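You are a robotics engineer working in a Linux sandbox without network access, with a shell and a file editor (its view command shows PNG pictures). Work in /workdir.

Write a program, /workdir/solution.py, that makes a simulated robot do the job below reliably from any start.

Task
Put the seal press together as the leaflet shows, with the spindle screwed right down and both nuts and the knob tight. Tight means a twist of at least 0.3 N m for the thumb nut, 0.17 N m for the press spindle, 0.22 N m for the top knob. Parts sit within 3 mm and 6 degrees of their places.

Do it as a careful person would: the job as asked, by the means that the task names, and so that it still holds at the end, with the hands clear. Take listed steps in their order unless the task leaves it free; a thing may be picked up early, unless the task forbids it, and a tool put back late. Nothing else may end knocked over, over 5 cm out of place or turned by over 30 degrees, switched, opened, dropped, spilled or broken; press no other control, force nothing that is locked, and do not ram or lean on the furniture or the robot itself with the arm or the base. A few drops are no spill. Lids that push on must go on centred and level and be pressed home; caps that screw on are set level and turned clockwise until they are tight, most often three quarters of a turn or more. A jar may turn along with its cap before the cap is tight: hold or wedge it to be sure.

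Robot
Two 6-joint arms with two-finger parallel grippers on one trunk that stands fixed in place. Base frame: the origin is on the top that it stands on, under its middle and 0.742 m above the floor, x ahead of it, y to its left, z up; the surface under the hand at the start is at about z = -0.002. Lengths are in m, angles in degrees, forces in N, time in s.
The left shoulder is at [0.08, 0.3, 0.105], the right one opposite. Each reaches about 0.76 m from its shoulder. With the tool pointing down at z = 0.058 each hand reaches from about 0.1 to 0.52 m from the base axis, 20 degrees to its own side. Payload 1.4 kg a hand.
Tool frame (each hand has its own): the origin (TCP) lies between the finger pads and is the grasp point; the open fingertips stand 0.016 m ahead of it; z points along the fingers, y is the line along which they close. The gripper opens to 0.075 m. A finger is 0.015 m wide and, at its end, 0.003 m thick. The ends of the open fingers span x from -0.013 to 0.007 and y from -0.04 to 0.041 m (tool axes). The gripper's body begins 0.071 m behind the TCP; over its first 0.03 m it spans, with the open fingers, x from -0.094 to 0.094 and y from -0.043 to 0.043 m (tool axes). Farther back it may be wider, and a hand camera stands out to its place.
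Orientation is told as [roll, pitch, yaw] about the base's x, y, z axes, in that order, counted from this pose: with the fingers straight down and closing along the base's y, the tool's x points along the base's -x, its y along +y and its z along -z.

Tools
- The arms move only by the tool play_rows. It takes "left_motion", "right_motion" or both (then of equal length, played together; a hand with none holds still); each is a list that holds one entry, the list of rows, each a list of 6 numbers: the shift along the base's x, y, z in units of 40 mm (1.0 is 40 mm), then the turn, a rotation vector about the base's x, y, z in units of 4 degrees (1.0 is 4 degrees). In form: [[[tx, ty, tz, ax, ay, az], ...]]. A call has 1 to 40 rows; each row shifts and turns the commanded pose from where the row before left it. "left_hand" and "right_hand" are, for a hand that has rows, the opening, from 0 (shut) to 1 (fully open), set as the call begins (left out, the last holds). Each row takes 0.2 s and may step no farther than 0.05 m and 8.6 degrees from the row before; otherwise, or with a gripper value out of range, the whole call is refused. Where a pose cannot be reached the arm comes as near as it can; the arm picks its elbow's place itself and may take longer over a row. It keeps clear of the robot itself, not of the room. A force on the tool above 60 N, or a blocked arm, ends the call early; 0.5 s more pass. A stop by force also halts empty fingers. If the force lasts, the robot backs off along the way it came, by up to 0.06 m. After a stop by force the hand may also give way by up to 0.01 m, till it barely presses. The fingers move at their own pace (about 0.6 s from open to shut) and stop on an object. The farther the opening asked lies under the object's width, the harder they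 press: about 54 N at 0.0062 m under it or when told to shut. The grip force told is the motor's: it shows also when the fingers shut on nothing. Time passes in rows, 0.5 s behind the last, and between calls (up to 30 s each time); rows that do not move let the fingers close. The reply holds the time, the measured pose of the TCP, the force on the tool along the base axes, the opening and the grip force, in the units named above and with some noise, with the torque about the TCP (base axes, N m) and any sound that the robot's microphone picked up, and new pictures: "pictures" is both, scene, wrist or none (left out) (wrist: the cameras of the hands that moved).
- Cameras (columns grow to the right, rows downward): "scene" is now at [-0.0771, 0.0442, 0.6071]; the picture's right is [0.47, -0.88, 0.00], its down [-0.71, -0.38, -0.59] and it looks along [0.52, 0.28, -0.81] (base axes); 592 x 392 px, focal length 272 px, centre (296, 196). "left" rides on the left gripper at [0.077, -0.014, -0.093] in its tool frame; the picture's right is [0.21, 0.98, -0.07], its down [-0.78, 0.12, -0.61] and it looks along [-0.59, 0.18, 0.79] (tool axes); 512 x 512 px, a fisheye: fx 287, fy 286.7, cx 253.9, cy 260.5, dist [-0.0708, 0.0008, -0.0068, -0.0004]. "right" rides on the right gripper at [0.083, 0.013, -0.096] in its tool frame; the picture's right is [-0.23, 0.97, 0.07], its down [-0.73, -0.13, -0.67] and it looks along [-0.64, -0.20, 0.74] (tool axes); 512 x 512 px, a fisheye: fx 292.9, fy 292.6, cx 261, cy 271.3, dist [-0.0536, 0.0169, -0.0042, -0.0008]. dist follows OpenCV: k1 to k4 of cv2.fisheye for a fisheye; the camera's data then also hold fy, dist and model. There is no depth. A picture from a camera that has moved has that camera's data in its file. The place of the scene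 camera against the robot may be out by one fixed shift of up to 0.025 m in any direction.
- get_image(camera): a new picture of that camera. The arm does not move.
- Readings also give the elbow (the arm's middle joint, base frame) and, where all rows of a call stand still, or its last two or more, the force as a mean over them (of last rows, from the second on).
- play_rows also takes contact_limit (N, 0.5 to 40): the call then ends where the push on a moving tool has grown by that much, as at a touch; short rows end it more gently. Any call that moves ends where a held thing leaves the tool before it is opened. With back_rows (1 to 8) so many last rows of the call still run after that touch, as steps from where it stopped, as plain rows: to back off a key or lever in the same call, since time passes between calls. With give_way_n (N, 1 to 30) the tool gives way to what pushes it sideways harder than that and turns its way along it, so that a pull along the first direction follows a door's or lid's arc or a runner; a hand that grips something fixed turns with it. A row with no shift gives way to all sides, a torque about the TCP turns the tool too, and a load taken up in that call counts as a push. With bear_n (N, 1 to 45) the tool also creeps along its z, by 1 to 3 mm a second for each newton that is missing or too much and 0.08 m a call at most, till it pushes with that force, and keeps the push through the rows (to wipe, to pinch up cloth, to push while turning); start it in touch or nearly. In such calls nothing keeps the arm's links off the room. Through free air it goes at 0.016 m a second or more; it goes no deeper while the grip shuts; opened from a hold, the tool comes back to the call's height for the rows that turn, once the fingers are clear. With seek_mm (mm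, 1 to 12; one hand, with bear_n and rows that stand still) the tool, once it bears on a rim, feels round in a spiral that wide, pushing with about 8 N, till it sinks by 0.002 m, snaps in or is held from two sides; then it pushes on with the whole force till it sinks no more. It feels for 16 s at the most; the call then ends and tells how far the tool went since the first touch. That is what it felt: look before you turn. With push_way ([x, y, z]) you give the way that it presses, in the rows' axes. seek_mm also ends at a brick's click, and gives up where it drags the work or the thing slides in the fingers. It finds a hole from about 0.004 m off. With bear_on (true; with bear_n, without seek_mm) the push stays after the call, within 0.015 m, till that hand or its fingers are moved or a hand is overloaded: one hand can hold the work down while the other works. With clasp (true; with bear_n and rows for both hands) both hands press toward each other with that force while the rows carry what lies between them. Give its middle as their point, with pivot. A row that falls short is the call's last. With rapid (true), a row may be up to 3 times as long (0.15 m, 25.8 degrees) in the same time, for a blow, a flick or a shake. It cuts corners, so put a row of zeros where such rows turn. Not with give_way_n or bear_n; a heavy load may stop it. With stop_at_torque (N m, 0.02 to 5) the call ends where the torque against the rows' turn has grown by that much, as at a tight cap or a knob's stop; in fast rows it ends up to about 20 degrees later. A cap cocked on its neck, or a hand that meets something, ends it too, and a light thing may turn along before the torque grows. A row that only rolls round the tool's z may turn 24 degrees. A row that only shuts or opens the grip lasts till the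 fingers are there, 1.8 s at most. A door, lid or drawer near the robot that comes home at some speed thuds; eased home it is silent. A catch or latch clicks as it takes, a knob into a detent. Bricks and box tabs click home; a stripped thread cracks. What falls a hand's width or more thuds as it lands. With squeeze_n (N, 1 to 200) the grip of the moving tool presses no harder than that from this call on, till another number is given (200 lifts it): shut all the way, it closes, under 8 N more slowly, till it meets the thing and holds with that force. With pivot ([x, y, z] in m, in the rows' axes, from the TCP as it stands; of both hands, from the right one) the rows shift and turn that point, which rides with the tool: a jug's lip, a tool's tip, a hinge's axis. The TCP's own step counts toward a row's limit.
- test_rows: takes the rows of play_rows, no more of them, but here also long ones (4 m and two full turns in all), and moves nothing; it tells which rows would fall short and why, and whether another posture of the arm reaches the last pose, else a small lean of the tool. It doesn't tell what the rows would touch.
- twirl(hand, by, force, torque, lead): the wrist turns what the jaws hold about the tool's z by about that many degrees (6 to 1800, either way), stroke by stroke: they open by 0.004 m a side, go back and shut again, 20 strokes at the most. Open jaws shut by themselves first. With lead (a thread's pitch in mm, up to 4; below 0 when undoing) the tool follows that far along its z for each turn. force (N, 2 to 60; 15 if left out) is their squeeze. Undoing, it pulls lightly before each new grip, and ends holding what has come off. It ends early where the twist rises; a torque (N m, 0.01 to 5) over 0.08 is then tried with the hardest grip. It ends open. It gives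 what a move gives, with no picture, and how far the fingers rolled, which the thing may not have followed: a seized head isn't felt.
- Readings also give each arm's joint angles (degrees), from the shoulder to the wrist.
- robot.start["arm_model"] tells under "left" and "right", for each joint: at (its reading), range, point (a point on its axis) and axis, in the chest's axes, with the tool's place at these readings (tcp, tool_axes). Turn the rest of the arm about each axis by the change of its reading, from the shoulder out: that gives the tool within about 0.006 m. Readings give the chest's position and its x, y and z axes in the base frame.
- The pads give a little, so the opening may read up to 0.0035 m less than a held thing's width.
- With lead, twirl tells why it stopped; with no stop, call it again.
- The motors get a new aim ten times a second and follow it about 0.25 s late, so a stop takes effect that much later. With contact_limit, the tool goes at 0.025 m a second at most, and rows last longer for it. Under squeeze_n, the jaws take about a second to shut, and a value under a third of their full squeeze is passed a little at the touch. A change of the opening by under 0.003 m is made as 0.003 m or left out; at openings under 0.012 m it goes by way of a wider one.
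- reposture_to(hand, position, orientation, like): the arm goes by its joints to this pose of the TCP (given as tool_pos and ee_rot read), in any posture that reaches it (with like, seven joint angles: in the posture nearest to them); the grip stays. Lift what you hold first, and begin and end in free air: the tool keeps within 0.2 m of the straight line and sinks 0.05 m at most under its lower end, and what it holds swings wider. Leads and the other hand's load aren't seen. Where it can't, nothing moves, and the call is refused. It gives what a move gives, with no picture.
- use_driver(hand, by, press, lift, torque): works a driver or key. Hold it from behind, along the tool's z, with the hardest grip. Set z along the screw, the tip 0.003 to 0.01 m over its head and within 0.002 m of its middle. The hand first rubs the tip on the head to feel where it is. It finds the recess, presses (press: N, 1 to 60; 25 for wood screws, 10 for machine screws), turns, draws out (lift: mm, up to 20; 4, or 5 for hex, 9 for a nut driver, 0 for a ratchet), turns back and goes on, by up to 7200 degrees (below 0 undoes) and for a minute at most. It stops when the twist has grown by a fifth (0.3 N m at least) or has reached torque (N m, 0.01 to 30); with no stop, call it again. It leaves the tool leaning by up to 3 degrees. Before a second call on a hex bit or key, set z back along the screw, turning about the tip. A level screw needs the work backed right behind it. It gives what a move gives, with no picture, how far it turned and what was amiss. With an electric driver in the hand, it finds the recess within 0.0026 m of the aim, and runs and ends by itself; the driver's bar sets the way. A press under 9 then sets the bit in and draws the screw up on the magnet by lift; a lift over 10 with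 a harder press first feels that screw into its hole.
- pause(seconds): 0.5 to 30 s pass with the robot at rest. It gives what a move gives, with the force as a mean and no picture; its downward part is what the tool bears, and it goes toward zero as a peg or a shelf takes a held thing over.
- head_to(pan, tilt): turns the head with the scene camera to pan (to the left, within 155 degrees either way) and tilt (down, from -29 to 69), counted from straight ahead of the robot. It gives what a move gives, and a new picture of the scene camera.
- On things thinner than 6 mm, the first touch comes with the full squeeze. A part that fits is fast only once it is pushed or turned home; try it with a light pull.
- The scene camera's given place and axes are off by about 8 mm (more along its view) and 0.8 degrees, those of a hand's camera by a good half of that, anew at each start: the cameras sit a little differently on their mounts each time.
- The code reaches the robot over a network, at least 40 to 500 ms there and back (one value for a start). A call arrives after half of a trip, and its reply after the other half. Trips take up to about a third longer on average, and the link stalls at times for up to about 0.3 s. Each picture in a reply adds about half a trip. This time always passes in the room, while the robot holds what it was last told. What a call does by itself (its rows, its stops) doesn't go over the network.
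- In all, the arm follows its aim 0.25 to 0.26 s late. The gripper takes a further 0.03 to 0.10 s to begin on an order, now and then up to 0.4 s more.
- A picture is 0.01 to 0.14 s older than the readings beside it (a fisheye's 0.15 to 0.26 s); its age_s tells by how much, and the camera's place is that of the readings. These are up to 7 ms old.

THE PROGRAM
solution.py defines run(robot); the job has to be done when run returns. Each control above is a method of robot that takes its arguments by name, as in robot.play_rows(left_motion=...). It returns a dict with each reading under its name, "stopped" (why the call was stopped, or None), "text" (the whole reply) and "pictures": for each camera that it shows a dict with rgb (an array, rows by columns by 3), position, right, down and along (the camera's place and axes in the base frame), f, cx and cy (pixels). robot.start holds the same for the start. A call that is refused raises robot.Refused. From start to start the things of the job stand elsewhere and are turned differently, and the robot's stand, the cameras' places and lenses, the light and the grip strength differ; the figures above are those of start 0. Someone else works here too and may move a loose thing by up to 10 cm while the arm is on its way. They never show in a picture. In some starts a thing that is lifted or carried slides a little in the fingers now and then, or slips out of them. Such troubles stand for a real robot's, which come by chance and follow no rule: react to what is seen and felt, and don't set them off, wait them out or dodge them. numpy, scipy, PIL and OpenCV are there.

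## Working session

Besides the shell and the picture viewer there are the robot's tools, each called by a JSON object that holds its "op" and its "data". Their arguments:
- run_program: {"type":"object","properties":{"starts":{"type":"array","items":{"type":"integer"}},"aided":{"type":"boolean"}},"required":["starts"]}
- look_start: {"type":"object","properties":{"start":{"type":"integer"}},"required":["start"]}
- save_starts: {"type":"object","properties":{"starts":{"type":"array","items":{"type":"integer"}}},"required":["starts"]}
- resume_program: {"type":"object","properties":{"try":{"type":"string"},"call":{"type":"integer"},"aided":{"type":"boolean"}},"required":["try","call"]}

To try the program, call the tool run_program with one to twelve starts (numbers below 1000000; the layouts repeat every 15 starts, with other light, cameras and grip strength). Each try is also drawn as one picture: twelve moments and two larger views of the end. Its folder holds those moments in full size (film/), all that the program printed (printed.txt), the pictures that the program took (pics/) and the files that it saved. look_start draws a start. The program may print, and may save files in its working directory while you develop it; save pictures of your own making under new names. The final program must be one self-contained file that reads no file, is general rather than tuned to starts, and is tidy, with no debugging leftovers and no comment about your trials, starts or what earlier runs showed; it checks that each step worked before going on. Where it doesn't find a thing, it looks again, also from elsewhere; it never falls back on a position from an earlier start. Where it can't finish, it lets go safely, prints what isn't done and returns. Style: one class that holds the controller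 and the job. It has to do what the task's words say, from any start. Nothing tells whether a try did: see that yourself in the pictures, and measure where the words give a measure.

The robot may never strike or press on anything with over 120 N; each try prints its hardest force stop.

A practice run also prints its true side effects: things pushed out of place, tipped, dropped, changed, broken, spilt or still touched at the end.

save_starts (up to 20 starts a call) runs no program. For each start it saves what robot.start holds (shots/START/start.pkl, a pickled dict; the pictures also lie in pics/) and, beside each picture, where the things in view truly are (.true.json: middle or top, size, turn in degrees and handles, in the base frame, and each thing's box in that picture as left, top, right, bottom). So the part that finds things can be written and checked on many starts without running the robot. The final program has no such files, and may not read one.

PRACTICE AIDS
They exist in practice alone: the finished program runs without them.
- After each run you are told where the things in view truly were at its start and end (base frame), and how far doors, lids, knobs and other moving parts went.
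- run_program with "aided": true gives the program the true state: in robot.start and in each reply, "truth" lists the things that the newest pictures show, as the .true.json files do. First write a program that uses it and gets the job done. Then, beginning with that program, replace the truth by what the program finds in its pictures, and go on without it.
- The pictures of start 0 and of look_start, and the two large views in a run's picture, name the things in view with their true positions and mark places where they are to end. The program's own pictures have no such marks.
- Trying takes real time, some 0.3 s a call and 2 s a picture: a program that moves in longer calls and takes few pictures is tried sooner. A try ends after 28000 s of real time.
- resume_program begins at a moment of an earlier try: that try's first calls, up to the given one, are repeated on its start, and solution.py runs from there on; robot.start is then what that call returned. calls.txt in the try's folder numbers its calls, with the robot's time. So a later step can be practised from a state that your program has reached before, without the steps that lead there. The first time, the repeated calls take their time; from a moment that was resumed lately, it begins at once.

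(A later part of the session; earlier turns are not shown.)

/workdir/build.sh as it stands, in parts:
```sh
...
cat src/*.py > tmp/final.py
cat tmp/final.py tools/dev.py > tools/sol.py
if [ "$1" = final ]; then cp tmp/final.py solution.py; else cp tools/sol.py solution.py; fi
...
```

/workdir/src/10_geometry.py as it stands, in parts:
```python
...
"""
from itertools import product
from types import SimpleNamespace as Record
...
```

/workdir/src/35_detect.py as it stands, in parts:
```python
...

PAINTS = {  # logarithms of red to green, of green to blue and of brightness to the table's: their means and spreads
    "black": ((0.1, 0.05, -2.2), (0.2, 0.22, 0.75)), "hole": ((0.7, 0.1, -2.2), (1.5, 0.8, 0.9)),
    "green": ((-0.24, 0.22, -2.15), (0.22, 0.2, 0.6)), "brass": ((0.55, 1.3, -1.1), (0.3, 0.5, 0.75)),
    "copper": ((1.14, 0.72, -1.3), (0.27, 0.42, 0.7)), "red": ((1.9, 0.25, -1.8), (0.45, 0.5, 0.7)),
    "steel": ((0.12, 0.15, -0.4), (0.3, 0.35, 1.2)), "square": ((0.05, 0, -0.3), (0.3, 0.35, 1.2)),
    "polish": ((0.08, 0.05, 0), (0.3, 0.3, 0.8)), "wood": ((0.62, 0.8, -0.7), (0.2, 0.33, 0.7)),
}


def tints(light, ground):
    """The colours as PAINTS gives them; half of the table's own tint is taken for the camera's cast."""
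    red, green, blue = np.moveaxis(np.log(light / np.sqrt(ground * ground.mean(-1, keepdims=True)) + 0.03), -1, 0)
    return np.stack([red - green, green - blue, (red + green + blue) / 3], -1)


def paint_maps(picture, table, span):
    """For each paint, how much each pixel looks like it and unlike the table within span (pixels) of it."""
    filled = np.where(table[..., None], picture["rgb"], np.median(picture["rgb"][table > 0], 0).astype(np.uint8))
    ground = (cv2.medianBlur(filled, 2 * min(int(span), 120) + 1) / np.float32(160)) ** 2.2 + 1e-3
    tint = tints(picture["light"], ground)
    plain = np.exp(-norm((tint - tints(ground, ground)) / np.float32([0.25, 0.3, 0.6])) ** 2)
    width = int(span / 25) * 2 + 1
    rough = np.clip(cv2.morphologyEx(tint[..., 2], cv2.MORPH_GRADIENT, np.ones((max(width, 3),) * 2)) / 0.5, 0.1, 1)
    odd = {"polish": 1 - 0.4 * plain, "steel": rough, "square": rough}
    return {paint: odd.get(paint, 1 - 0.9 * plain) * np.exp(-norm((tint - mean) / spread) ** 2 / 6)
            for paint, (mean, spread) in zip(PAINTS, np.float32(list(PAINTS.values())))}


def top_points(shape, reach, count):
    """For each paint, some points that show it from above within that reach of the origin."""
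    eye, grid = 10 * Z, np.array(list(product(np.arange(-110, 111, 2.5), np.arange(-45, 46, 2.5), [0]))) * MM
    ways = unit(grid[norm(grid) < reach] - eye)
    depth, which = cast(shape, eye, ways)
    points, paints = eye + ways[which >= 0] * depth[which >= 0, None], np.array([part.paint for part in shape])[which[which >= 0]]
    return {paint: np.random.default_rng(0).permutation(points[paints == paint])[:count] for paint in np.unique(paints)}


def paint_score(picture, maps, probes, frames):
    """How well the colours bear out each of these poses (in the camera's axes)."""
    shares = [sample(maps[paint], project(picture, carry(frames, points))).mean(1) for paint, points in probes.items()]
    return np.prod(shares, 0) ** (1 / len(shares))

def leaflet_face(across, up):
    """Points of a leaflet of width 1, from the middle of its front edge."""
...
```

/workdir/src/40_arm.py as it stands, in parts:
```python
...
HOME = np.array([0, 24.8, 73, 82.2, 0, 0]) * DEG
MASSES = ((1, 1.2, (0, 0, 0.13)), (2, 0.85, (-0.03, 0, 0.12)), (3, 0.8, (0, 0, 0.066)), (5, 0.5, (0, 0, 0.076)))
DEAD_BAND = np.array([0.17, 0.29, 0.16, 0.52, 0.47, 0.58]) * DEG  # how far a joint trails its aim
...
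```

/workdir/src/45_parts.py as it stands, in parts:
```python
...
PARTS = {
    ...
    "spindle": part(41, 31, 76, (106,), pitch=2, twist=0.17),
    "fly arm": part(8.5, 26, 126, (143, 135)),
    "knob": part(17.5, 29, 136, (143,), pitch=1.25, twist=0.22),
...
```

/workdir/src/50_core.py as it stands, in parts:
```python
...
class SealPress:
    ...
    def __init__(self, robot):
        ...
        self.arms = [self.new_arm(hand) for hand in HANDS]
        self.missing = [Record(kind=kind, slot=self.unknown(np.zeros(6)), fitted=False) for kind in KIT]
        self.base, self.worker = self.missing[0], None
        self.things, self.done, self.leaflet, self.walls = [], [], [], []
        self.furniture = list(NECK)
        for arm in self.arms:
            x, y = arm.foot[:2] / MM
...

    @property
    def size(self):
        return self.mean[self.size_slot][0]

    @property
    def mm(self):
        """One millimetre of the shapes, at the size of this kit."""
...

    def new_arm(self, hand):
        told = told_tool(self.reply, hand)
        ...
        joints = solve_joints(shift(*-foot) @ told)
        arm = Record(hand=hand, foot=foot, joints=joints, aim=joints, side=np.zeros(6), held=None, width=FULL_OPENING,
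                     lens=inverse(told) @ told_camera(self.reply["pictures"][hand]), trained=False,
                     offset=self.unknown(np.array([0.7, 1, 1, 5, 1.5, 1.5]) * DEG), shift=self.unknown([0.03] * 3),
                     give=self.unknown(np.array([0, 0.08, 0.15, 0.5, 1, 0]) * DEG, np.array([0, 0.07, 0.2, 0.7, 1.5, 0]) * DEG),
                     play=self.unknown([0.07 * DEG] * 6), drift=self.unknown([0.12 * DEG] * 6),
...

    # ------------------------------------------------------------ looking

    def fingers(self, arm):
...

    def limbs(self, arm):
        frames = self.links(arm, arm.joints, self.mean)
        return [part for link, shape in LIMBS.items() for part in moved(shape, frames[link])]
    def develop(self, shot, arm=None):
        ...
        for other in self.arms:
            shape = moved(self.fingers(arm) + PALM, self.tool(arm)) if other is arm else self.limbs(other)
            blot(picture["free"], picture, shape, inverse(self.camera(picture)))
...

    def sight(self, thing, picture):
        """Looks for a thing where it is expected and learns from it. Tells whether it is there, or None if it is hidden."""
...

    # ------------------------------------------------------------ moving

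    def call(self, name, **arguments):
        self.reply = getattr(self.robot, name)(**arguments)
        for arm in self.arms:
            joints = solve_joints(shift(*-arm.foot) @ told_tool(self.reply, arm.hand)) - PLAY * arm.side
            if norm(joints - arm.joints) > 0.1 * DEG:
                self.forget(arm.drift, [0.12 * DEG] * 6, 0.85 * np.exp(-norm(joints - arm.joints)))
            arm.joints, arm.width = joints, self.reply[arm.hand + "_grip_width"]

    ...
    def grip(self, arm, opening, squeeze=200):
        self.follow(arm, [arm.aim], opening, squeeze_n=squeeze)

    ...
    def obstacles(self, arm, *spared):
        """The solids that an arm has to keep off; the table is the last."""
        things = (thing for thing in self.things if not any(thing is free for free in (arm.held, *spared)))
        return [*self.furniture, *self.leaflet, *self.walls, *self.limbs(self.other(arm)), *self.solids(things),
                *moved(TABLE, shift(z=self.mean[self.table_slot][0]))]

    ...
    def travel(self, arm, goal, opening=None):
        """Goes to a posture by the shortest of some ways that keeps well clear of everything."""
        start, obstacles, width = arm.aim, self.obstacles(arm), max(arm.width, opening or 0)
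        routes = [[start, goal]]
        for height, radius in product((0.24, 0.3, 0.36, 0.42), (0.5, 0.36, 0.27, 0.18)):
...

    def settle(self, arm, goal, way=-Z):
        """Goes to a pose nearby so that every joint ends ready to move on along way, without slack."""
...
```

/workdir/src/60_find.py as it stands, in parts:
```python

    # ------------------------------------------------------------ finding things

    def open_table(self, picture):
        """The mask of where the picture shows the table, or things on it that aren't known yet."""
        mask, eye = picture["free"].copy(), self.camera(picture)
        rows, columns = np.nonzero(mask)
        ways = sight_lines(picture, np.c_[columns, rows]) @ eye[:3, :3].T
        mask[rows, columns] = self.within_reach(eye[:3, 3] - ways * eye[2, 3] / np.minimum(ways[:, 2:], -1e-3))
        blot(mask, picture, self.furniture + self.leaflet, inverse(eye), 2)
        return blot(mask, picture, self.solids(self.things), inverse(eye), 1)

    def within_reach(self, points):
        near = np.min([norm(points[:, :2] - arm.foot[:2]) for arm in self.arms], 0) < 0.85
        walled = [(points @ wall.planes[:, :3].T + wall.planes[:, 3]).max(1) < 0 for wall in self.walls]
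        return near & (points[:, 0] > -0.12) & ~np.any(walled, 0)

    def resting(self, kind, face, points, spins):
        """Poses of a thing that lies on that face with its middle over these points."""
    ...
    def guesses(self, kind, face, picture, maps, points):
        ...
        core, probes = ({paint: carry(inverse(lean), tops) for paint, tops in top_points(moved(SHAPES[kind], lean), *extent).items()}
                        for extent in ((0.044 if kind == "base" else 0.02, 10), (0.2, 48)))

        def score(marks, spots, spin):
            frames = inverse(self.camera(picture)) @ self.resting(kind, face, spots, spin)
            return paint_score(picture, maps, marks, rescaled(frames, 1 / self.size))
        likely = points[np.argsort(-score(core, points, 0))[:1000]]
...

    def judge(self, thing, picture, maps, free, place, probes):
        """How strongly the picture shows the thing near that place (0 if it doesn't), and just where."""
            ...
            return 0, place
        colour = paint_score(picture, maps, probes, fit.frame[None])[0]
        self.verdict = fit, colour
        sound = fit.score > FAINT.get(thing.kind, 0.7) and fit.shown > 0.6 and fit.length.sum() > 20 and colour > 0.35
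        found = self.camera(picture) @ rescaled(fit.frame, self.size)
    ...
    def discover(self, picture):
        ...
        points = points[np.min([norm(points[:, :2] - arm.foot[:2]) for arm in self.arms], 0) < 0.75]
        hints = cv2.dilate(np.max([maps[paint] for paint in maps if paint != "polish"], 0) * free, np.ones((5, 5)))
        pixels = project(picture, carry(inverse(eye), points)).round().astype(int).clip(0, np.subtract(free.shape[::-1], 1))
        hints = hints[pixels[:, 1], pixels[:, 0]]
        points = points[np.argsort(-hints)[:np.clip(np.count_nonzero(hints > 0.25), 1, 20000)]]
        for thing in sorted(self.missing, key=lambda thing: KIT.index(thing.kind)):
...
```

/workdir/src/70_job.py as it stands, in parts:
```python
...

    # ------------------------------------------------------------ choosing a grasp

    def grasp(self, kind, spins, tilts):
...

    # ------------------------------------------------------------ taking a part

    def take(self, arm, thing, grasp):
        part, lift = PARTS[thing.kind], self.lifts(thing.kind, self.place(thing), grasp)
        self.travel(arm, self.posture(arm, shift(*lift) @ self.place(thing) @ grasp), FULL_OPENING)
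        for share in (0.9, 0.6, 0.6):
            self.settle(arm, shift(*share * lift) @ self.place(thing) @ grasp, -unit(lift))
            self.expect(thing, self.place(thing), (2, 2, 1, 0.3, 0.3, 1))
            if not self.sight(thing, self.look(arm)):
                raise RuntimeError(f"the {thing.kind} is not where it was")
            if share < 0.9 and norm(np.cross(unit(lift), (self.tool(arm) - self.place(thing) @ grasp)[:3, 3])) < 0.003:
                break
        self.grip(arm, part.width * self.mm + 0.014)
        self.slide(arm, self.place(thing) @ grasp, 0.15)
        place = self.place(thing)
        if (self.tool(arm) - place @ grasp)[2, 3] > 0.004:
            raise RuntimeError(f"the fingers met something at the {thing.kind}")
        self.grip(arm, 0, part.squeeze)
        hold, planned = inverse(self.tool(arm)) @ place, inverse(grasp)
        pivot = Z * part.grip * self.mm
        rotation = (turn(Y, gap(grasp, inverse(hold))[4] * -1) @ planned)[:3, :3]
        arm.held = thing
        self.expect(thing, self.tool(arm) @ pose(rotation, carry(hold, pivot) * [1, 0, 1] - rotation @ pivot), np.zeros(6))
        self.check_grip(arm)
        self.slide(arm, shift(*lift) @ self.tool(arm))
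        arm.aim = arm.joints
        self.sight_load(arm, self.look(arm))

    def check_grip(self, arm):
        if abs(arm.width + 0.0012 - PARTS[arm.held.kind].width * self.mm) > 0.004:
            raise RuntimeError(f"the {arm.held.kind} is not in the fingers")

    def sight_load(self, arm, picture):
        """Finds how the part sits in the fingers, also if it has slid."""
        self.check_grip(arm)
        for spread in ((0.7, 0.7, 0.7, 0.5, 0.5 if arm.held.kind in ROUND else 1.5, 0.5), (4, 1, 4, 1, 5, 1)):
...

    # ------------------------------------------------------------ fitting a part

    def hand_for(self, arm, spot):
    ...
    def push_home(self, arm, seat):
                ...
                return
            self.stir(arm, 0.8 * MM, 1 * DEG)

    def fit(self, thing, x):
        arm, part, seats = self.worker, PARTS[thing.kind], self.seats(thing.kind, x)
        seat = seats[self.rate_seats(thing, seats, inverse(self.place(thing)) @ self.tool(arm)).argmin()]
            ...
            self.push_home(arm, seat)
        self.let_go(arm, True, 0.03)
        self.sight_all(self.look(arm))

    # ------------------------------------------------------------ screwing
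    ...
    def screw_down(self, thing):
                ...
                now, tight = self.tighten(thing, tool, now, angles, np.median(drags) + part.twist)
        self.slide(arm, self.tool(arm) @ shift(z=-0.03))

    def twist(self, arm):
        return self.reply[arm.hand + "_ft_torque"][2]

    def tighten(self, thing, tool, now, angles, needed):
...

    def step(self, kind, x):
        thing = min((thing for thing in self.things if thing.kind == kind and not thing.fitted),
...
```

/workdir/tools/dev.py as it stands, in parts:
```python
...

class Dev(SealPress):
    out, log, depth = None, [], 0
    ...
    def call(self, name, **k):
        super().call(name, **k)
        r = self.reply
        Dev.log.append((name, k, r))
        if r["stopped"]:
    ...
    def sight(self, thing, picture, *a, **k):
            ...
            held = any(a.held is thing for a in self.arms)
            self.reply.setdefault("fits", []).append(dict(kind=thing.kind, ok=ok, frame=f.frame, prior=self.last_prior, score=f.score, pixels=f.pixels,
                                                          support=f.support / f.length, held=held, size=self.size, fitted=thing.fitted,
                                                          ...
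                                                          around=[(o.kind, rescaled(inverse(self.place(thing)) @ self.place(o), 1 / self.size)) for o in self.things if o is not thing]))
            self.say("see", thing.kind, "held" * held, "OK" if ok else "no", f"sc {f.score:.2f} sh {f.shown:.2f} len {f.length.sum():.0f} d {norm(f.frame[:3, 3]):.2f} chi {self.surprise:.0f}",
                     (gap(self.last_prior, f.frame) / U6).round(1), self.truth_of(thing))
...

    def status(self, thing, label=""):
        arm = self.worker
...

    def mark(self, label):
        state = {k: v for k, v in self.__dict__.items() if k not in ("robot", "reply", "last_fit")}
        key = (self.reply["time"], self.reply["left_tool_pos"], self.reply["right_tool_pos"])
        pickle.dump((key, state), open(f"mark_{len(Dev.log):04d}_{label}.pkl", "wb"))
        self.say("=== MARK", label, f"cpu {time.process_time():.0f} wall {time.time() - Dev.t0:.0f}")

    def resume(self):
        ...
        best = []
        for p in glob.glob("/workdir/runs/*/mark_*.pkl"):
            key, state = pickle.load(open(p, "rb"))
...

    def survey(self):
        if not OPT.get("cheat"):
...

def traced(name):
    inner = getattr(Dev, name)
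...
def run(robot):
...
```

```bash
cd /workdir; python3 - <<'E'
p='src/35_detect.py';s=open(p).read()
a=s.index('PAINTS = {');b=s.index('def leaflet_face')
s=s[:a]+'''PAINTS = {  # logarithms of red to green, of green to blue and of brightness to the table's: their means and spreads
    "black": ((0.12, 0.05, -1.8), (0.2, 0.22, 0.75)), "hole": ((0.7, 0.1, -2), (1.5, 0.8, 0.9)),
    "green": ((-0.2, 0.24, -1.8), (0.22, 0.2, 0.7)), "brass": ((0.55, 1.25, -0.8), (0.3, 0.5, 0.75)),
    "copper": ((1.1, 0.7, -1.05), (0.3, 0.4, 0.7)), "red": ((1.6, 0.1, -1.15), (0.45, 0.45, 0.7)),
    "steel": ((0.1, 0.05, -0.5), (0.22, 0.25, 0.9)), "square": ((0.08, 0, -0.35), (0.22, 0.25, 0.9)),
    "polish": ((0.17, 0, 0), (0.3, 0.3, 0.7)), "wood": ((0.5, 0.85, -0.6), (0.22, 0.45, 0.7)),
}


def tints(light, ground):
    """The colours as PAINTS gives them; half of the table's own tint is taken for the camera's cast."""
    light = light / np.sqrt(ground * ground.mean(-1, keepdims=True))
    red, green, blue = np.moveaxis(np.log(light + 0.03 + 0.03 * light.mean(-1, keepdims=True)), -1, 0)
    return np.stack([red - green, green - blue, (red + green + blue) / 3], -1)


def paint_maps(picture, table, span):
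    """How much each pixel looks like each paint (and unlike the table within span pixels of it), and like a rim."""
    filled = np.where(table[..., None], picture["rgb"], np.median(picture["rgb"][table > 0], 0).astype(np.uint8))
    ground = (cv2.medianBlur(filled, 2 * min(int(span), 120) + 1) / np.float32(160)) ** 2.2 + 1e-3
    tint, width = tints(picture["light"], ground), max(int(span / 40), 1) * 2 + 1
    plain = np.exp(-norm((tint - tints(ground, ground)) / np.float32([0.25, 0.3, 0.6])) ** 2)
    rough = np.clip(norm(cv2.morphologyEx(tint, cv2.MORPH_GRADIENT, np.ones((width, width)))) / 0.6 - 0.1, 0.05, 1)
    odd = {"polish": 1 - 0.4 * plain, "steel": rough, "square": rough}
    return {"rim": rough, **{paint: odd.get(paint, 1 - 0.9 * plain) * np.exp(-norm((tint - mean) / spread) ** 2 / 6)
                             for paint, (mean, spread) in zip(PAINTS, np.float32(list(PAINTS.values())))}}


def top_points(shape, reach, count):
    """For each paint and for the rim, some points that show it from above within that reach of the origin."""
    grid = np.stack(np.meshgrid(np.arange(-114, 115, 2), np.arange(-48, 49, 2), 0), -1)[:, :, 0] * MM
    ways = unit(grid.reshape(-1, 3) - 10 * Z)
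    depth, which = cast(shape, 10 * Z, ways)
    rim = cv2.erode(np.uint8(which >= 0).reshape(grid.shape[:2]), np.ones((3, 3))).ravel() == 0
    near = np.random.default_rng(0).permutation(np.flatnonzero((which >= 0) & (norm(grid).ravel() < reach)))
    points, paints = 10 * Z + ways[near] * depth[near, None], np.array([part.paint for part in shape])[which[near]]
    groups = {"rim": rim[near], **{paint: paints == paint for paint in np.unique(paints)}}
    return {paint: points[group][:count] for paint, group in groups.items() if group.any()}


def paint_shares(picture, maps, probes, frames):
    """How well each paint bears out each of these poses (in the camera's axes)."""
    return np.array([sample(maps[paint], project(picture, carry(frames, points))).mean(1) for paint, points in probes.items()])


'''+s[b:]
open(p,'w').write(s)
p='src/60_find.py';s=open(p).read()
s=s.replace("return paint_score(picture, maps, marks, rescaled(frames, 1 / self.size))","return paint_shares(picture, maps, marks, rescaled(frames, 1 / self.size)).prod(0) ** (1 / len(marks))")
s=s.replace("colour = paint_score(picture, maps, probes, fit.frame[None])[0]","colour = paint_shares(picture, maps, probes, fit.frame[None])[1:].min()")
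s=s.replace('''0.044 if kind == "base" else 0.02, 10)''','''0.04 if kind == "base" else 0.021, 10)''')
s=s.replace('''        hints = cv2.dilate(np.max([maps[paint] for paint in maps if paint != "polish"], 0) * free, np.ones((5, 5)))
        pixels = project(picture, carry(inverse(eye), points)).round().astype(int).clip(0, np.subtract(free.shape[::-1], 1))
        hints = hints[pixels[:, 1], pixels[:, 0]]
''','''        hints = cv2.dilate(np.max([maps[paint] for paint in PAINTS if paint != "polish"], 0) * free, np.ones((5, 5)))
        pixels = project(picture, carry(inverse(eye), points)).round().astype(int).clip(0, np.subtract(free.shape[::-1], 1))
        hints = hints[pixels[:, 1], pixels[:, 0]] * (norm(points - eye[:3, 3]) < (1.6 if picture["arm"] else 2) * eye[2, 3])
''').replace("colour > 0.35","colour > 0.3")
open(p,'w').write(s)
E
sed -i "s/vis=\[t for t in T if t\['name'\] in NAMES and /vis=[t for t in T if t['name'] in NAMES and norm(j.camera(p)[:3,3]-t['centre'])<1.55*j.camera(p)[2,3] and /" tools/f7.py
./build.sh; cd tools; (timeout 550 python3 f1.py | grep -v "missing \[\] bad \[\]"; python3 f6.py >../tmp/s.txt) & timeout 570 python3 f7.py >../tmp/w.txt; wait; cat ../tmp/w.txt; python3 f6.py
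```

```text
015_start2 missing ['die', 'nut'] bad [] 7.1s
015_start3 missing ['sleeve', 'nut'] bad [] 7.0s
015_start6 missing ['bridge', 'plate', 'die'] bad [] 6.5s
015_start9 missing ['fly arm', 'plate', 'knob'] bad [] 6.2s
015_start10 missing ['bridge', 'sleeve'] bad [] 6.3s
015_start12 missing ['fly arm'] bad [] 7.2s
016_start14 missing [] bad [('knob', [0.41, 0.3, 0.01], 90)] 7.3s
2 015_start0 2 1 missed [] bad [('knob', [0.41, 0.29, 0.01], 90)] 11.7s
015_start0 9 5 missed [] bad [('knob', [0.42, 0.29, 0.01], 90)] 11.5s
0 4 1 3 015_start1 17 0 missed [] bad [('nut', [0.33, -0.37, 0.01], 90)] 10.0s
3 4 015_start2 11 6 missed ['spindle'] bad [] 11.8s
2 4 4 6 3 015_start5 0 5 missed [] bad [('nut', [0.41, -0.16, 0.01], 90)] 14.5s
2 015_start5 11 2 missed [] bad [('spindle', [0.24, 0.02, 0.01], 90)] 9.1s
015_start5 17 0 missed [] bad [('nut', [0.34, -0.29, 0.01], 90)] 9.9s
3 2 2 2 015_start7 0 2 missed ['spindle'] bad [('nut', [0.32, -0.36, 0.01], 0), ('nut', [0.45, -0.12, 0.01], 90)] 13.6s
1 4 015_start7 17 0 missed [] bad [('nut', [0.32, -0.36, 0.01], 90)] 8.7s
5 3 4 1 015_start9 0 4 missed ['plate', 'nut', 'spindle'] bad [] 11.3s
015_start9 2 1 missed [] bad [('nut', [0.24, 0.29, 0.0], 0)] 9.3s
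015_start9 9 3 missed ['nut'] bad [('nut', [0.24, 0.29, 0.0], 0)] 9.4s
015_start9 15 1 missed [] bad [('nut', [0.13, 0.42, 0.0], 0)] 7.7s
0 2 4 1 2 0 015_start11 11 2 missed [] bad [('block', [0.14, -0.49, 0.02], 0), ('nut', [0.19, 0.05, 0.01], 90)] 8.8s
0 3 1 2 1 016_start13 0 5 missed ['spindle'] bad [] 14.7s
3 5 1 016_start14 0 4 missed ['plate', 'bridge'] bad [] 13.2s
('base', 0) 14 TRUE 0.88/0.52/500@13.6 0.88/0.59/486@1.6 0.91/0.57/436@14.6 0.83/0.72/529@11.6 .. 0.91/0.67/424@7.6 
      FALSE 0.61/0.48/302@8.6:- 0.61/0.47/300@8.6:- 0.63/0.42/384@14.6:- 0.59/0.44/439@0.6:- 0.55/0.51/275@8.6:-
('block', 0) 14 TRUE 0.79/0.72/88@5.6 0.89/0.68/103@13.6 0.95/0.65/106@0.6 0.94/0.67/77@7.6 .. 0.97/0.69/100@12.6 
      FALSE 0.71/0.57/98@11.6:blo 0.57/0.86/66@8.6:blo 0.54/0.76/79@1.6:blo 0.54/0.74/114@2.6:blo 0.55/0.66/77@7.6:blo
('bridge', 0) 12 TRUE 0.84/0.35/144@14.6 0.92/0.51/157@0.6 0.91/0.59/141@9.6 0.95/0.65/211@13.6 .. 0.97/0.72/230@5.6 
      FALSE 0.60/0.38/229@7.6:bri 0.66/0.29/227@3.6:bri 0.56/0.40/143@8.6:spi 0.58/0.36/266@3.6:bri 0.71/0.23/116@9.6:bri
('die', 0) 12 TRUE 0.72/0.65/55@9.6 0.86/0.66/56@10.6 0.96/0.59/48@5.6 0.99/0.58/53@12.6 .. 0.93/0.80/53@11.6 
      FALSE 0.65/0.45/45@9.6:sle 0.82/0.28/28@0.6:sle 0.62/0.46/51@9.6:sle 0.63/0.40/46@12.6:nut 0.65/0.35/47@11.6:sle
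('fly arm', 0) 13 TRUE 0.98/0.25/129@12.6 0.94/0.50/157@7.6 0.98/0.51/193@1.6 0.94/0.58/163@6.6 .. 0.94/0.64/169@0.6 
      FALSE 0.60/0.47/171@10.6:- 0.63/0.25/171@0.6:fly 0.53/0.31/106@0.6:kno 0.50/0.33/141@14.6:- 0.49/0.34/137@5.6:-
('knob', 0) 13 TRUE 0.62/0.57/35@14.6 1.00/0.69/46@1.6 0.98/0.71/36@0.6 0.99/0.71/40@5.6 .. 0.99/0.75/33@8.6 
      FALSE 0.62/0.72/37@12.6:fly 0.69/0.56/40@11.6:spi 0.76/0.46/32@7.6:spi 0.70/0.47/39@1.6:spi 0.61/0.61/43@3.6:spi
('knob', 90) 0 TRUE .. 
      FALSE 0.89/0.74/35@8.6:kno 0.91/0.71/40@10.6:kno 0.83/0.82/46@12.6:kno 0.82/0.79/36@7.6:kno 0.85/0.74/40@10.6:kno
('nut', 0) 22 TRUE 0.71/0.48/43@14.6 0.76/0.64/43@0.6 0.99/0.38/44@12.6 0.74/0.71/38@9.6 .. 0.85/0.77/37@10.6 
      FALSE 0.76/0.73/31@12.6:- 0.75/0.74/31@12.6:- 0.69/0.67/35@9.6:- 0.54/0.75/34@2.6:- 0.53/0.75/34@2.6:-
('nut', 90) 0 TRUE .. 
      FALSE 0.92/0.88/43@11.6:nut 0.94/0.82/37@13.6:nut 0.91/0.86/53@11.6:nut 0.98/0.74/22@5.6:nut 0.91/0.84/42@2.6:nut
('nut', 180) 0 TRUE .. 
      FALSE 0.78/0.70/48@3.6:nut 0.82/0.59/39@0.6:nut 0.76/0.68/38@12.6:- 0.83/0.56/43@1.6:nut 0.83/0.56/37@7.6:nut
('plate', 0) 12 TRUE 0.68/0.66/257@11.6 0.77/0.60/174@14.6 0.77/0.73/191@8.6 0.75/0.77/284@2.6 .. 0.90/0.64/201@13.6 
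      FALSE 0.63/0.37/158@14.6:- 0.56/0.42/237@5.6:pla 0.50/0.47/192@8.6:pla 0.60/0.31/195@7.6:- 0.57/0.35/142@8.6:-
('sleeve', 0) 27 TRUE 0.51/0.65/60@11.6 0.97/0.44/36@0.6 0.90/0.54/53@5.6 0.92/0.55/59@11.6 .. 0.98/0.66/69@3.6 
      FALSE 0.60/0.70/48@10.6:sle 0.56/0.61/48@0.6:sle 0.51/0.72/61@12.6:sle 0.50/0.72/59@1.6:sle 0.51/0.62/47@7.6:sle
('sleeve', 90) 0 TRUE .. 
      FALSE 0.99/0.71/33@10.6:sle 0.99/0.68/42@1.6:sle 0.99/0.67/42@1.6:sle 0.96/0.71/41@9.6:sle 0.97/0.67/29@0.6:sle
('spindle', 0) 5 TRUE 0.59/0.44/70@5.6 0.66/0.64/68@6.6 0.73/0.66/71@0.6 0.75/0.78/65@10.6 .. 0.73/0.66/71@0.6 
      FALSE 0.44/0.26/63@7.6:blo 0.49/0.18/73@1.6:blo 0.46/0.10/76@12.6:blo
('spindle', 90) 9 TRUE 0.62/0.55/50@13.6 0.62/0.58/56@2.6 0.58/0.67/67@14.6 0.74/0.59/79@3.6 .. 0.70/0.66/58@11.6 
      FALSE 0.67/0.65/58@7.6:spi 0.62/0.63/69@12.6:- 0.58/0.65/76@9.6:- 0.57/0.62/58@9.6:- 0.68/0.41/40@3.6:-
```

View /workdir/tmp/a.png

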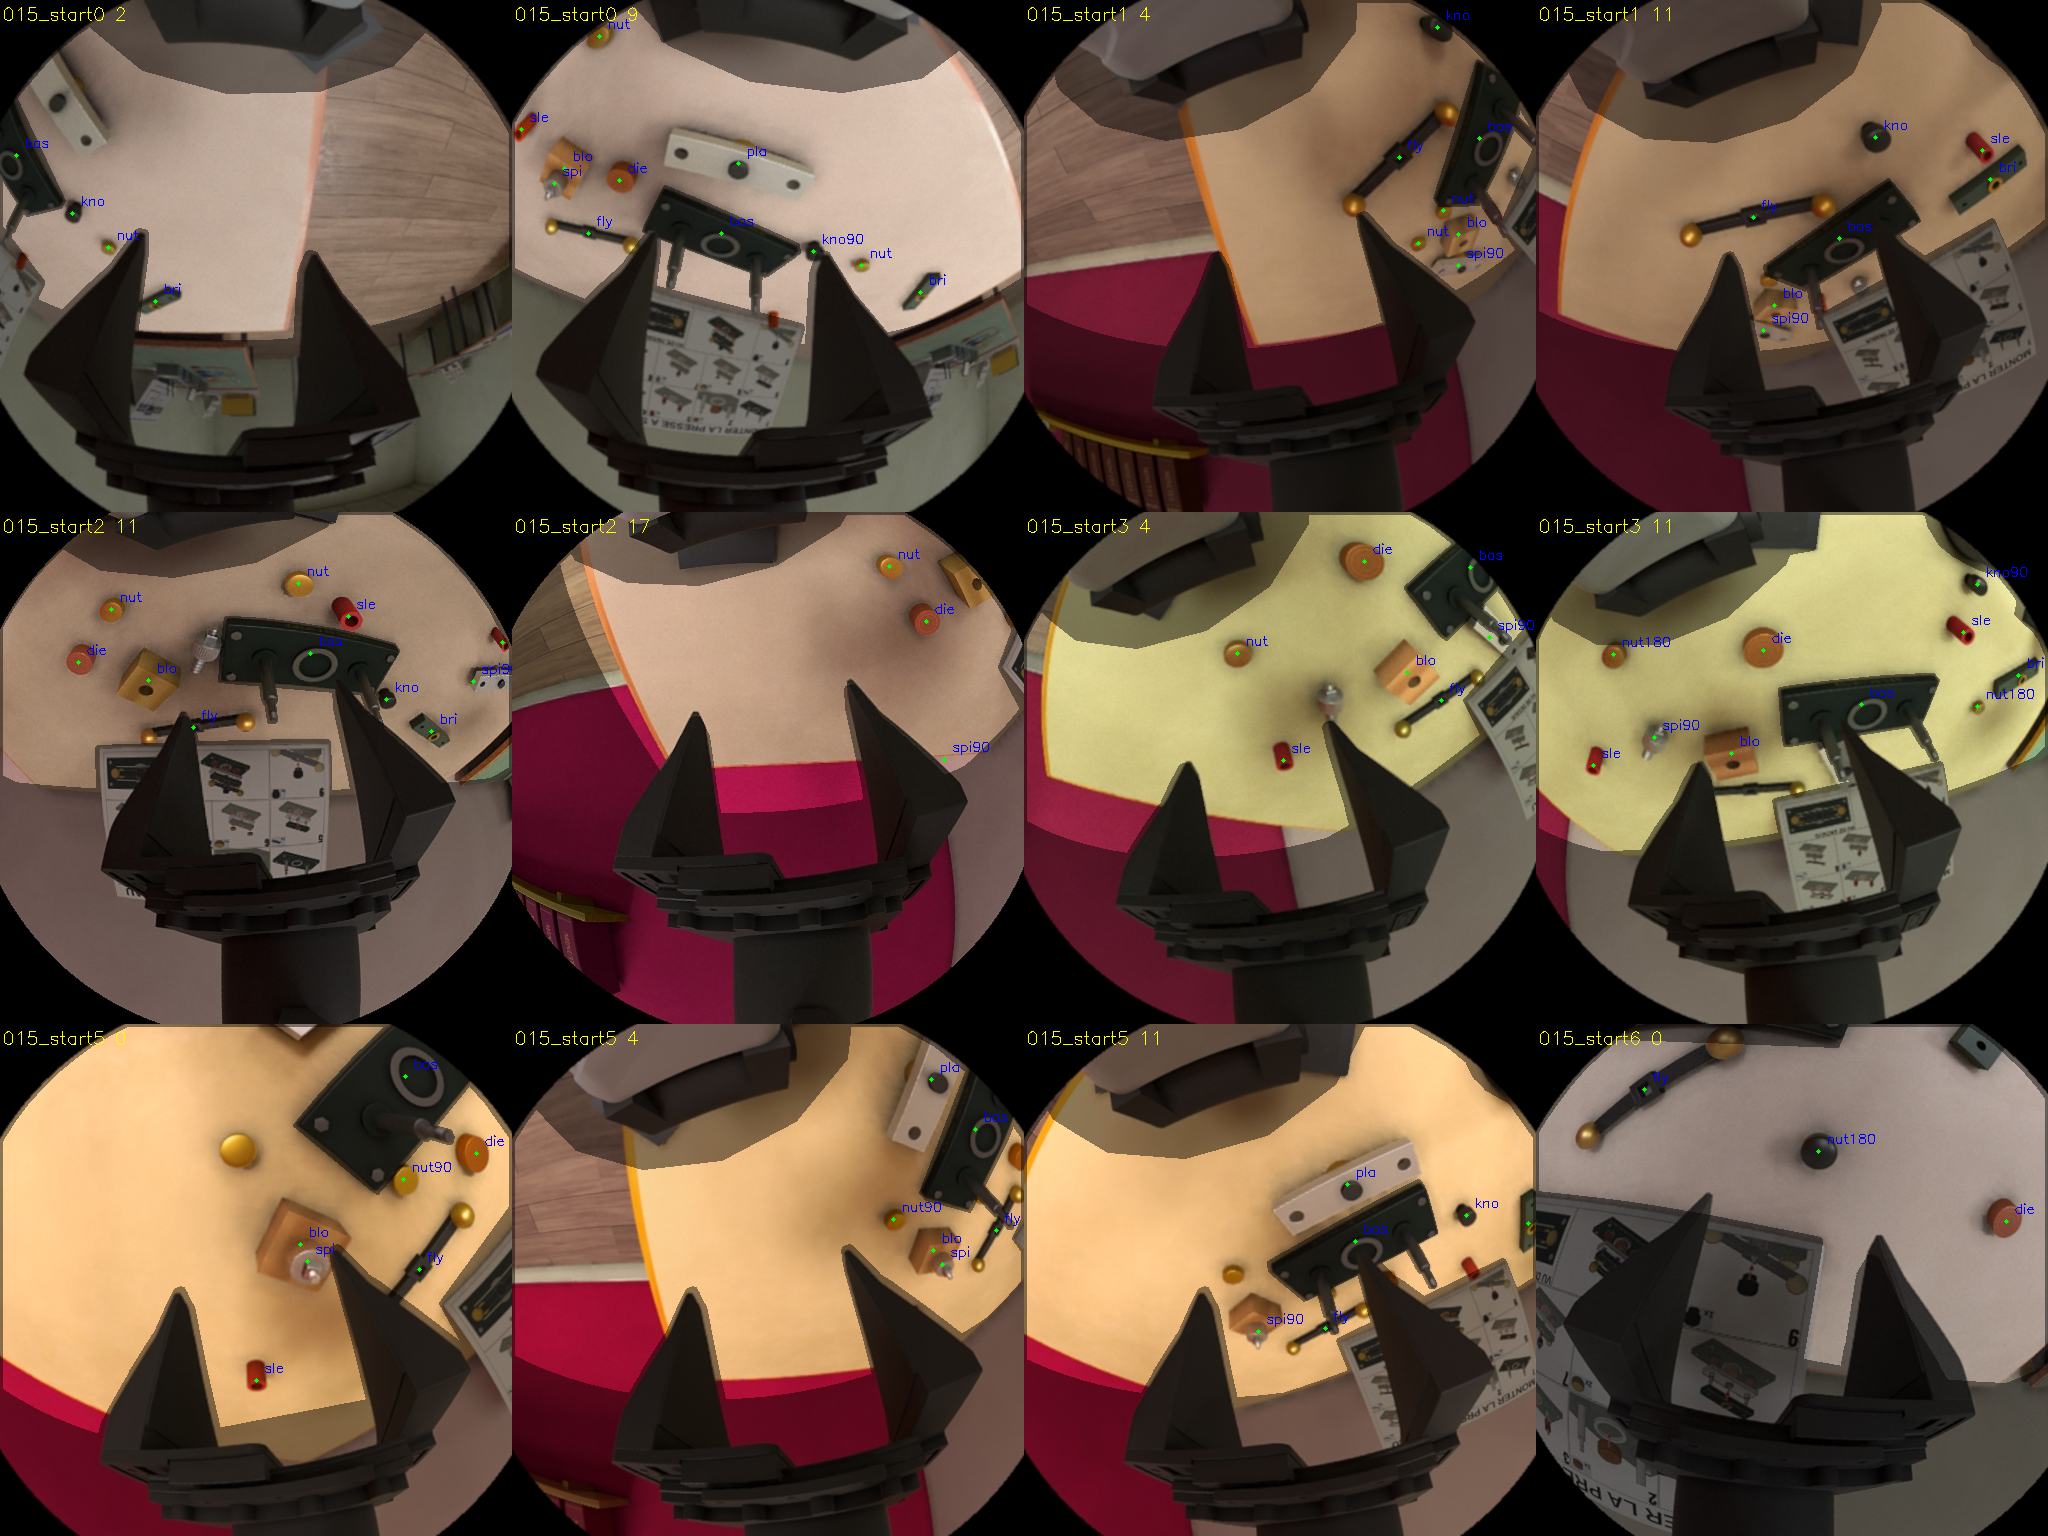

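```bash
cd /workdir; ls runs/015_start0/pics | head -30 | tr '\n' ' '; echo; ls runs/014_start5/pics | head -12| tr '\n' ' '; head -5 runs/014_start5/calls.txt | cut -c1-150; du -sh runs; df -h . | tail -1; free -m; cat tools/opt.py
```

```text
000_left.json 000_left.png 000_right.json 000_right.png 000_scene.json 000_scene.png 002_left.json 002_left.png 005_right.json 005_right.png 006_scene.json 006_scene.png 007_scene.json 007_scene.png 008_scene.json 008_scene.png 010_left.json 010_left.png 013_right.json 013_right.png 014_scene.json 014_scene.png 015_scene.json 015_scene.png 017_left.json 017_left.png 020_right.json 020_right.png 021_scene.json 021_scene.png 
565_right.json 565_right.png 567_right.json 567_right.png 570_right.json 570_right.png 572_right.json 572_right.png 574_right.json 574_right.png 576_right.json 576_right.png 1 2.8 s play_rows
2 5.1 s play_rows
3 6.3 s play_rows
4 11.3 s play_rows
5 12.5 s play_rows
852M	runs
/dev/vda        252G  2.4G   79G   3% /
               total        used        free      shared  buff/cache   available
Mem:            3984         326        3307          13         577        3658
Swap:              0           0           0
OPT.update()
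```

```bash
cd /workdir; cp -r src tmp/src_ctx4; python3 - <<'E'
p='src/50_core.py';s=open(p).read()
def rep(a,b):
    global s
    assert s.count(a)==1,(s.count(a),a)
    s=s.replace(a,b)
rep('''        self.missing = [Record(kind=kind, slot=self.unknown(np.zeros(6)), fitted=False) for kind in KIT]
        self.base, self.worker = self.missing[0], None
        self.things, self.done, self.leaflet, self.walls = [], [], [], []
        self.furniture = list(NECK)
''','''        *self.kit, self.stand_in = (Record(kind=kind, slot=self.unknown(np.zeros(6)), rest=None, found=False, fitted=False)
                                    for kind in (*KIT, None))
        self.base, self.worker = self.kit[0], None
        self.done, self.backdrop, self.furniture = [], [], list(NECK)
''')
rep('''        arm = Record(hand=hand, foot=foot, joints=joints, aim=joints, side=np.zeros(6), held=None, width=FULL_OPENING,
                     lens=inverse(told) @ told_camera(self.reply["pictures"][hand]), trained=False,
''','''        arm = Record(hand=hand, foot=foot, joints=joints, aim=joints, side=np.zeros(6), held=None, width=FULL_OPENING,
                     lens=inverse(told) @ told_camera(self.reply["pictures"][hand]), trained=False,
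                     parking=PARKING * [np.sign(foot[1]), 1, 1, 1, 1, 1],
''')
rep('''    def new_arm(self, hand):''','''    @property
    def things(self):
        """All that has been seen. A thing that isn't found any more counts as lying where it last was."""
        return [thing for thing in self.kit if thing.rest is not None]

    def new_arm(self, hand):''')
rep('''    # ------------------------------------------------------------ looking
''','''    def leaflet_and_wall(self):
        return self.backdrop and moved(self.backdrop, self.place(self.base))

    # ------------------------------------------------------------ looking
''')
rep('''    def limbs(self, arm):
        frames = self.links(arm, arm.joints, self.mean)''','''    def limbs(self, arm, joints):
        frames = self.links(arm, joints, self.mean)''')
rep("else self.limbs(other)","else self.limbs(other, other.joints)")
a=s.index('    def sight(self, thing');b=s.index('    # ------------------------------------------------------------ moving')
s=s[:a]+'''    def take_in(self, thing, picture, fit):
        view, noise = self.view_of(thing, picture), self.fit_noise(fit, 0.008 if thing.kind in ROUND else 0.002)
        return self.learn(lambda state: gap(fit.frame, view(state)), noise, 40)

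    def sight(self, thing, picture):
        """Looks for a thing where it is expected and learns from it. Tells whether it is there, or None if it is hidden."""
        others = self.solids(other for other in self.kit if other.found and other is not thing) + self.leaflet_and_wall()
        around = moved(others, rescaled(inverse(self.place(thing)), 1 / self.size), 1 / self.size)
        fit = self.match(picture, SHAPES[thing.kind], self.view_of(thing, picture), picture["free"], around)
        if fit is None or fit.length.sum() < (40 if picture["arm"] else 20):
            return None
        return bool(fit.score > 0.75 * FAINT.get(thing.kind, 0.7)) and self.take_in(thing, picture, fit)

    def sight_all(self, picture, reach=0.3):
        """Sights what lies near the camera. A loose thing that isn't at its place no longer counts as found."""
        eye, held = self.camera(picture)[:3, 3], picture["arm"] and picture["arm"].held
        for thing in self.things:
            if thing.found and thing is not held and norm(self.middle(thing) - eye) < reach + 0.15 * (thing is self.base):
                thing.found = self.sight(thing, picture) is not False or thing.fitted or thing is self.base

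'''+s[b:]
rep('''        self.reply = getattr(self.robot, name)(**arguments)
''','''        try:
            self.reply = getattr(self.robot, name)(**arguments)
        except self.robot.Refused as refusal:
            raise RuntimeError(f"the robot refused a call ({refusal})") from refusal
''')
rep('''        """The solids that an arm has to keep off; the table is the last."""
        things = (thing for thing in self.things if not any(thing is free for free in (arm.held, *spared)))
        return [*self.furniture, *self.leaflet, *self.walls, *self.limbs(self.other(arm)), *self.solids(things),
''','''        """The solids that an arm has to keep off while the other is parked; the table is the last."""
        things = (thing for thing in self.things if not any(thing is free for free in (arm.held, *spared)))
        other = self.other(arm)
        return [*self.furniture, *self.leaflet_and_wall(), *self.limbs(other, other.parking), *self.solids(things),
''')
rep('''        start, obstacles, width = arm.aim, self.obstacles(arm), max(arm.width, opening or 0)
''','''        if goal is not arm.parking:
            self.park(self.other(arm))
        start, obstacles, width = arm.aim, self.obstacles(arm), max(arm.width, opening or 0)
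''')
rep('''    def settle(self''','''    def park(self, arm):
        if np.abs(arm.joints - arm.parking).max() > 6 * DEG:
            self.travel(arm, arm.parking)

    def settle(self''')
open(p,'w').write(s)
p='src/40_arm.py';s=open(p).read()
rep('MASSES = ','PARKING = np.array([30, -35, 115, 84, 0, 0]) * DEG\nMASSES = ')
open(p,'w').write(s)

p='src/60_find.py';s=open(p).read()
a=s.index('    def resting(');b=s.index('    def judge(')
s='''
    # ------------------------------------------------------------ finding things

    def open_table(self, picture):
        """The mask of where the picture shows the table, or things on it that aren't found yet."""
        mask, eye, backdrop = picture["free"].copy(), self.camera(picture), self.leaflet_and_wall()
        rows, columns = np.nonzero(mask)
        ways = sight_lines(picture, np.c_[columns, rows]) @ eye[:3, :3].T
        points = eye[:3, 3] - ways * eye[2, 3] / np.minimum(ways[:, 2:], -1e-3)
        mask[rows, columns] = self.within(points, 0.85) & (room_between(points[:, None], 0, backdrop[1:]) > 0)
        blot(mask, picture, self.furniture + backdrop[:1], inverse(eye), 2)
        return blot(mask, picture, self.solids(thing for thing in self.kit if thing.found), inverse(eye), 1)

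    def within(self, points, reach):
        return (np.min([norm(points[:, :2] - arm.foot[:2]) for arm in self.arms], 0) < reach) & (points[:, 0] > -0.12)

'''+s[a:b]+'''    def judge(self, kind, picture, maps, free, place, probes):
        """How strongly the picture shows such a thing near that place (0 if it doesn't), with the place and the fit."""
        self.stand_in.kind = kind
        self.expect(self.stand_in, place, (5, 5, 3, 1.5, 1.5, 12 if kind in ROUND else 6))
        view, own = self.view_of(self.stand_in, picture), np.zeros(len(self.mean), bool)
        own[self.stand_in.slot] = own[self.size_slot] = True
        fit = self.match(picture, SHAPES[kind], lambda state: view(np.where(own, state, self.mean)), free)
        if fit is None or fit.shown < 0.6 or fit.length.sum() < 20:
            return 0, place, fit
        fit.colour = paint_shares(picture, maps, probes, fit.frame[None])[1:].min()
        score = fit.score - (place[2, 2] < 0.9 and kind != "spindle") * 12 / fit.length.sum()
        return (score > FAINT.get(kind, 0.7) and fit.colour > 0.22 / score) * score ** 3 * fit.colour * fit.shown, place, fit

    def discover(self, picture, things):
        """Looks for these things in a picture: anywhere, or round where they last were. The spindle stands only in its block."""
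        free, eye = self.open_table(picture), self.camera(picture)
        if free.sum() < 2000:
            return
        maps = paint_maps(picture, free, 0.08 * picture["f"] / eye[2, 3])
        points = np.array(list(product(np.arange(-0.1, 0.85, 0.004), np.arange(-0.9, 0.9, 0.004), [0.015])))
        points = points[self.within(points, 0.75) & (norm(points - eye[:3, 3]) < (1.7 if picture["arm"] else 2) * eye[2, 3])]
        hints = cv2.dilate(np.max([maps[paint] for paint in PAINTS if paint != "polish"], 0) * free, np.ones((5, 5)))
        pixels = project(picture, carry(inverse(eye), points)).round().astype(int).clip(0, np.subtract(free.shape[::-1], 1))
        hints = hints[pixels[:, 1], pixels[:, 0]]
        points = points[np.argsort(-hints)[:min(np.count_nonzero(hints > 0.25), 20000)]]
        for thing in things:
            trials = [(0, None, None)]
            for face in FACES.get(thing.kind, (0,)):
                mask, spots = free, points if thing.rest is None else points[norm(points - self.middle(thing)) < 0.15]
                if (thing.kind, face) == ("spindle", 0):
                    mask, spots = picture["free"], np.array([self.middle(block) for block in self.things if block.kind == "block"])
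                shown = {paint: values * mask for paint, values in maps.items()}
                if len(spots):
                    trials += [self.judge(thing.kind, picture, shown, mask, *guess)
                               for guess in self.guesses(thing.kind, face, picture, shown, spots)]
            merit, place, fit = max(trials, key=lambda trial: trial[0])
            if merit:
                self.welcome(thing, place, picture, fit)
                blot(free, picture, self.solids([thing]), inverse(self.camera(picture)), 1)

    def welcome(self, thing, place, picture, fit):
        """Takes a thing as found, and gives up smaller ones that were only a piece of it."""
        self.expect(thing, place, (60, 60, 0, 0, 0, 20) if thing is self.base else (60, 60, 1.5, 1.5, 1.5, 20))
        thing.found = self.take_in(thing, picture, fit)
        for other in self.things:
            if (KIT.index(other.kind) > KIT.index(thing.kind) and not other.fitted
                    and room_between(self.middle(other)[None, None], 0, self.solids([thing]))[0] < 0.003):
                other.found = False

    def review(self, picture):
        self.sight_all(picture, 0.3 if picture["arm"] else 2)
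        if not all(thing.found for thing in self.kit):
            self.discover(picture, [thing for thing in self.kit if not thing.found])

    # ------------------------------------------------------------ viewpoints

    def overview(self, pan):
        for arm in self.arms:
            self.park(arm)
        self.call("head_to", pan=pan, tilt=53)
        return self.develop(self.reply["pictures"]["scene"])

    def view(self, arm, point, height, roll=0, tilt=0):
        """A picture of a point from about that height above it, with the hand turned about so."""
        bearing = heading(point - arm.foot)
        rolls, tilts, backs, ups = np.array(list(product(np.arange(-100, 101, 25) * DEG, np.arange(0, 46, 15) * DEG,
                                                         (-0.1, -0.04, 0, 0.05, 0.1, 0.2), (0, 0.04)))).T
        frames = shift(*point) @ shift(z=height + ups) @ turn(Z, bearing) @ shift(-backs)
        tools = frames @ turn(Y, -tilts) @ turn(Z, rolls) @ DOWN
        postures = self.posture(arm, tools)
        sights = unit(carry(inverse(tools), [point])[:, 0] - arm.lens[:3, 3])
        cost = (np.abs(rolls - roll) + np.abs(tilts - tilt) + 4 * np.abs(backs) + 5 * ups
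                + 8 * np.maximum(norm(sights - unit(np.array([-0.3, 0, 1]))) - 0.2, 0))
        cost[joint_room(postures) < 2 * DEG] = np.inf
        order = np.argsort(cost)[:min(100, np.isfinite(cost).sum())]
        margin = 0.02 if arm.trained else 0.035
        clear = order[self.clearance(arm, postures[order], self.obstacles(arm), FULL_OPENING) > margin] if len(order) else []
        if not len(clear):
            raise RuntimeError("there is no place to look from")
        self.travel(arm, postures[clear[0]], None if arm.held else FULL_OPENING)
        return self.look(arm)

    def arm_for(self, point):
        """The working arm, unless the point is much nearer to the other and far from it."""
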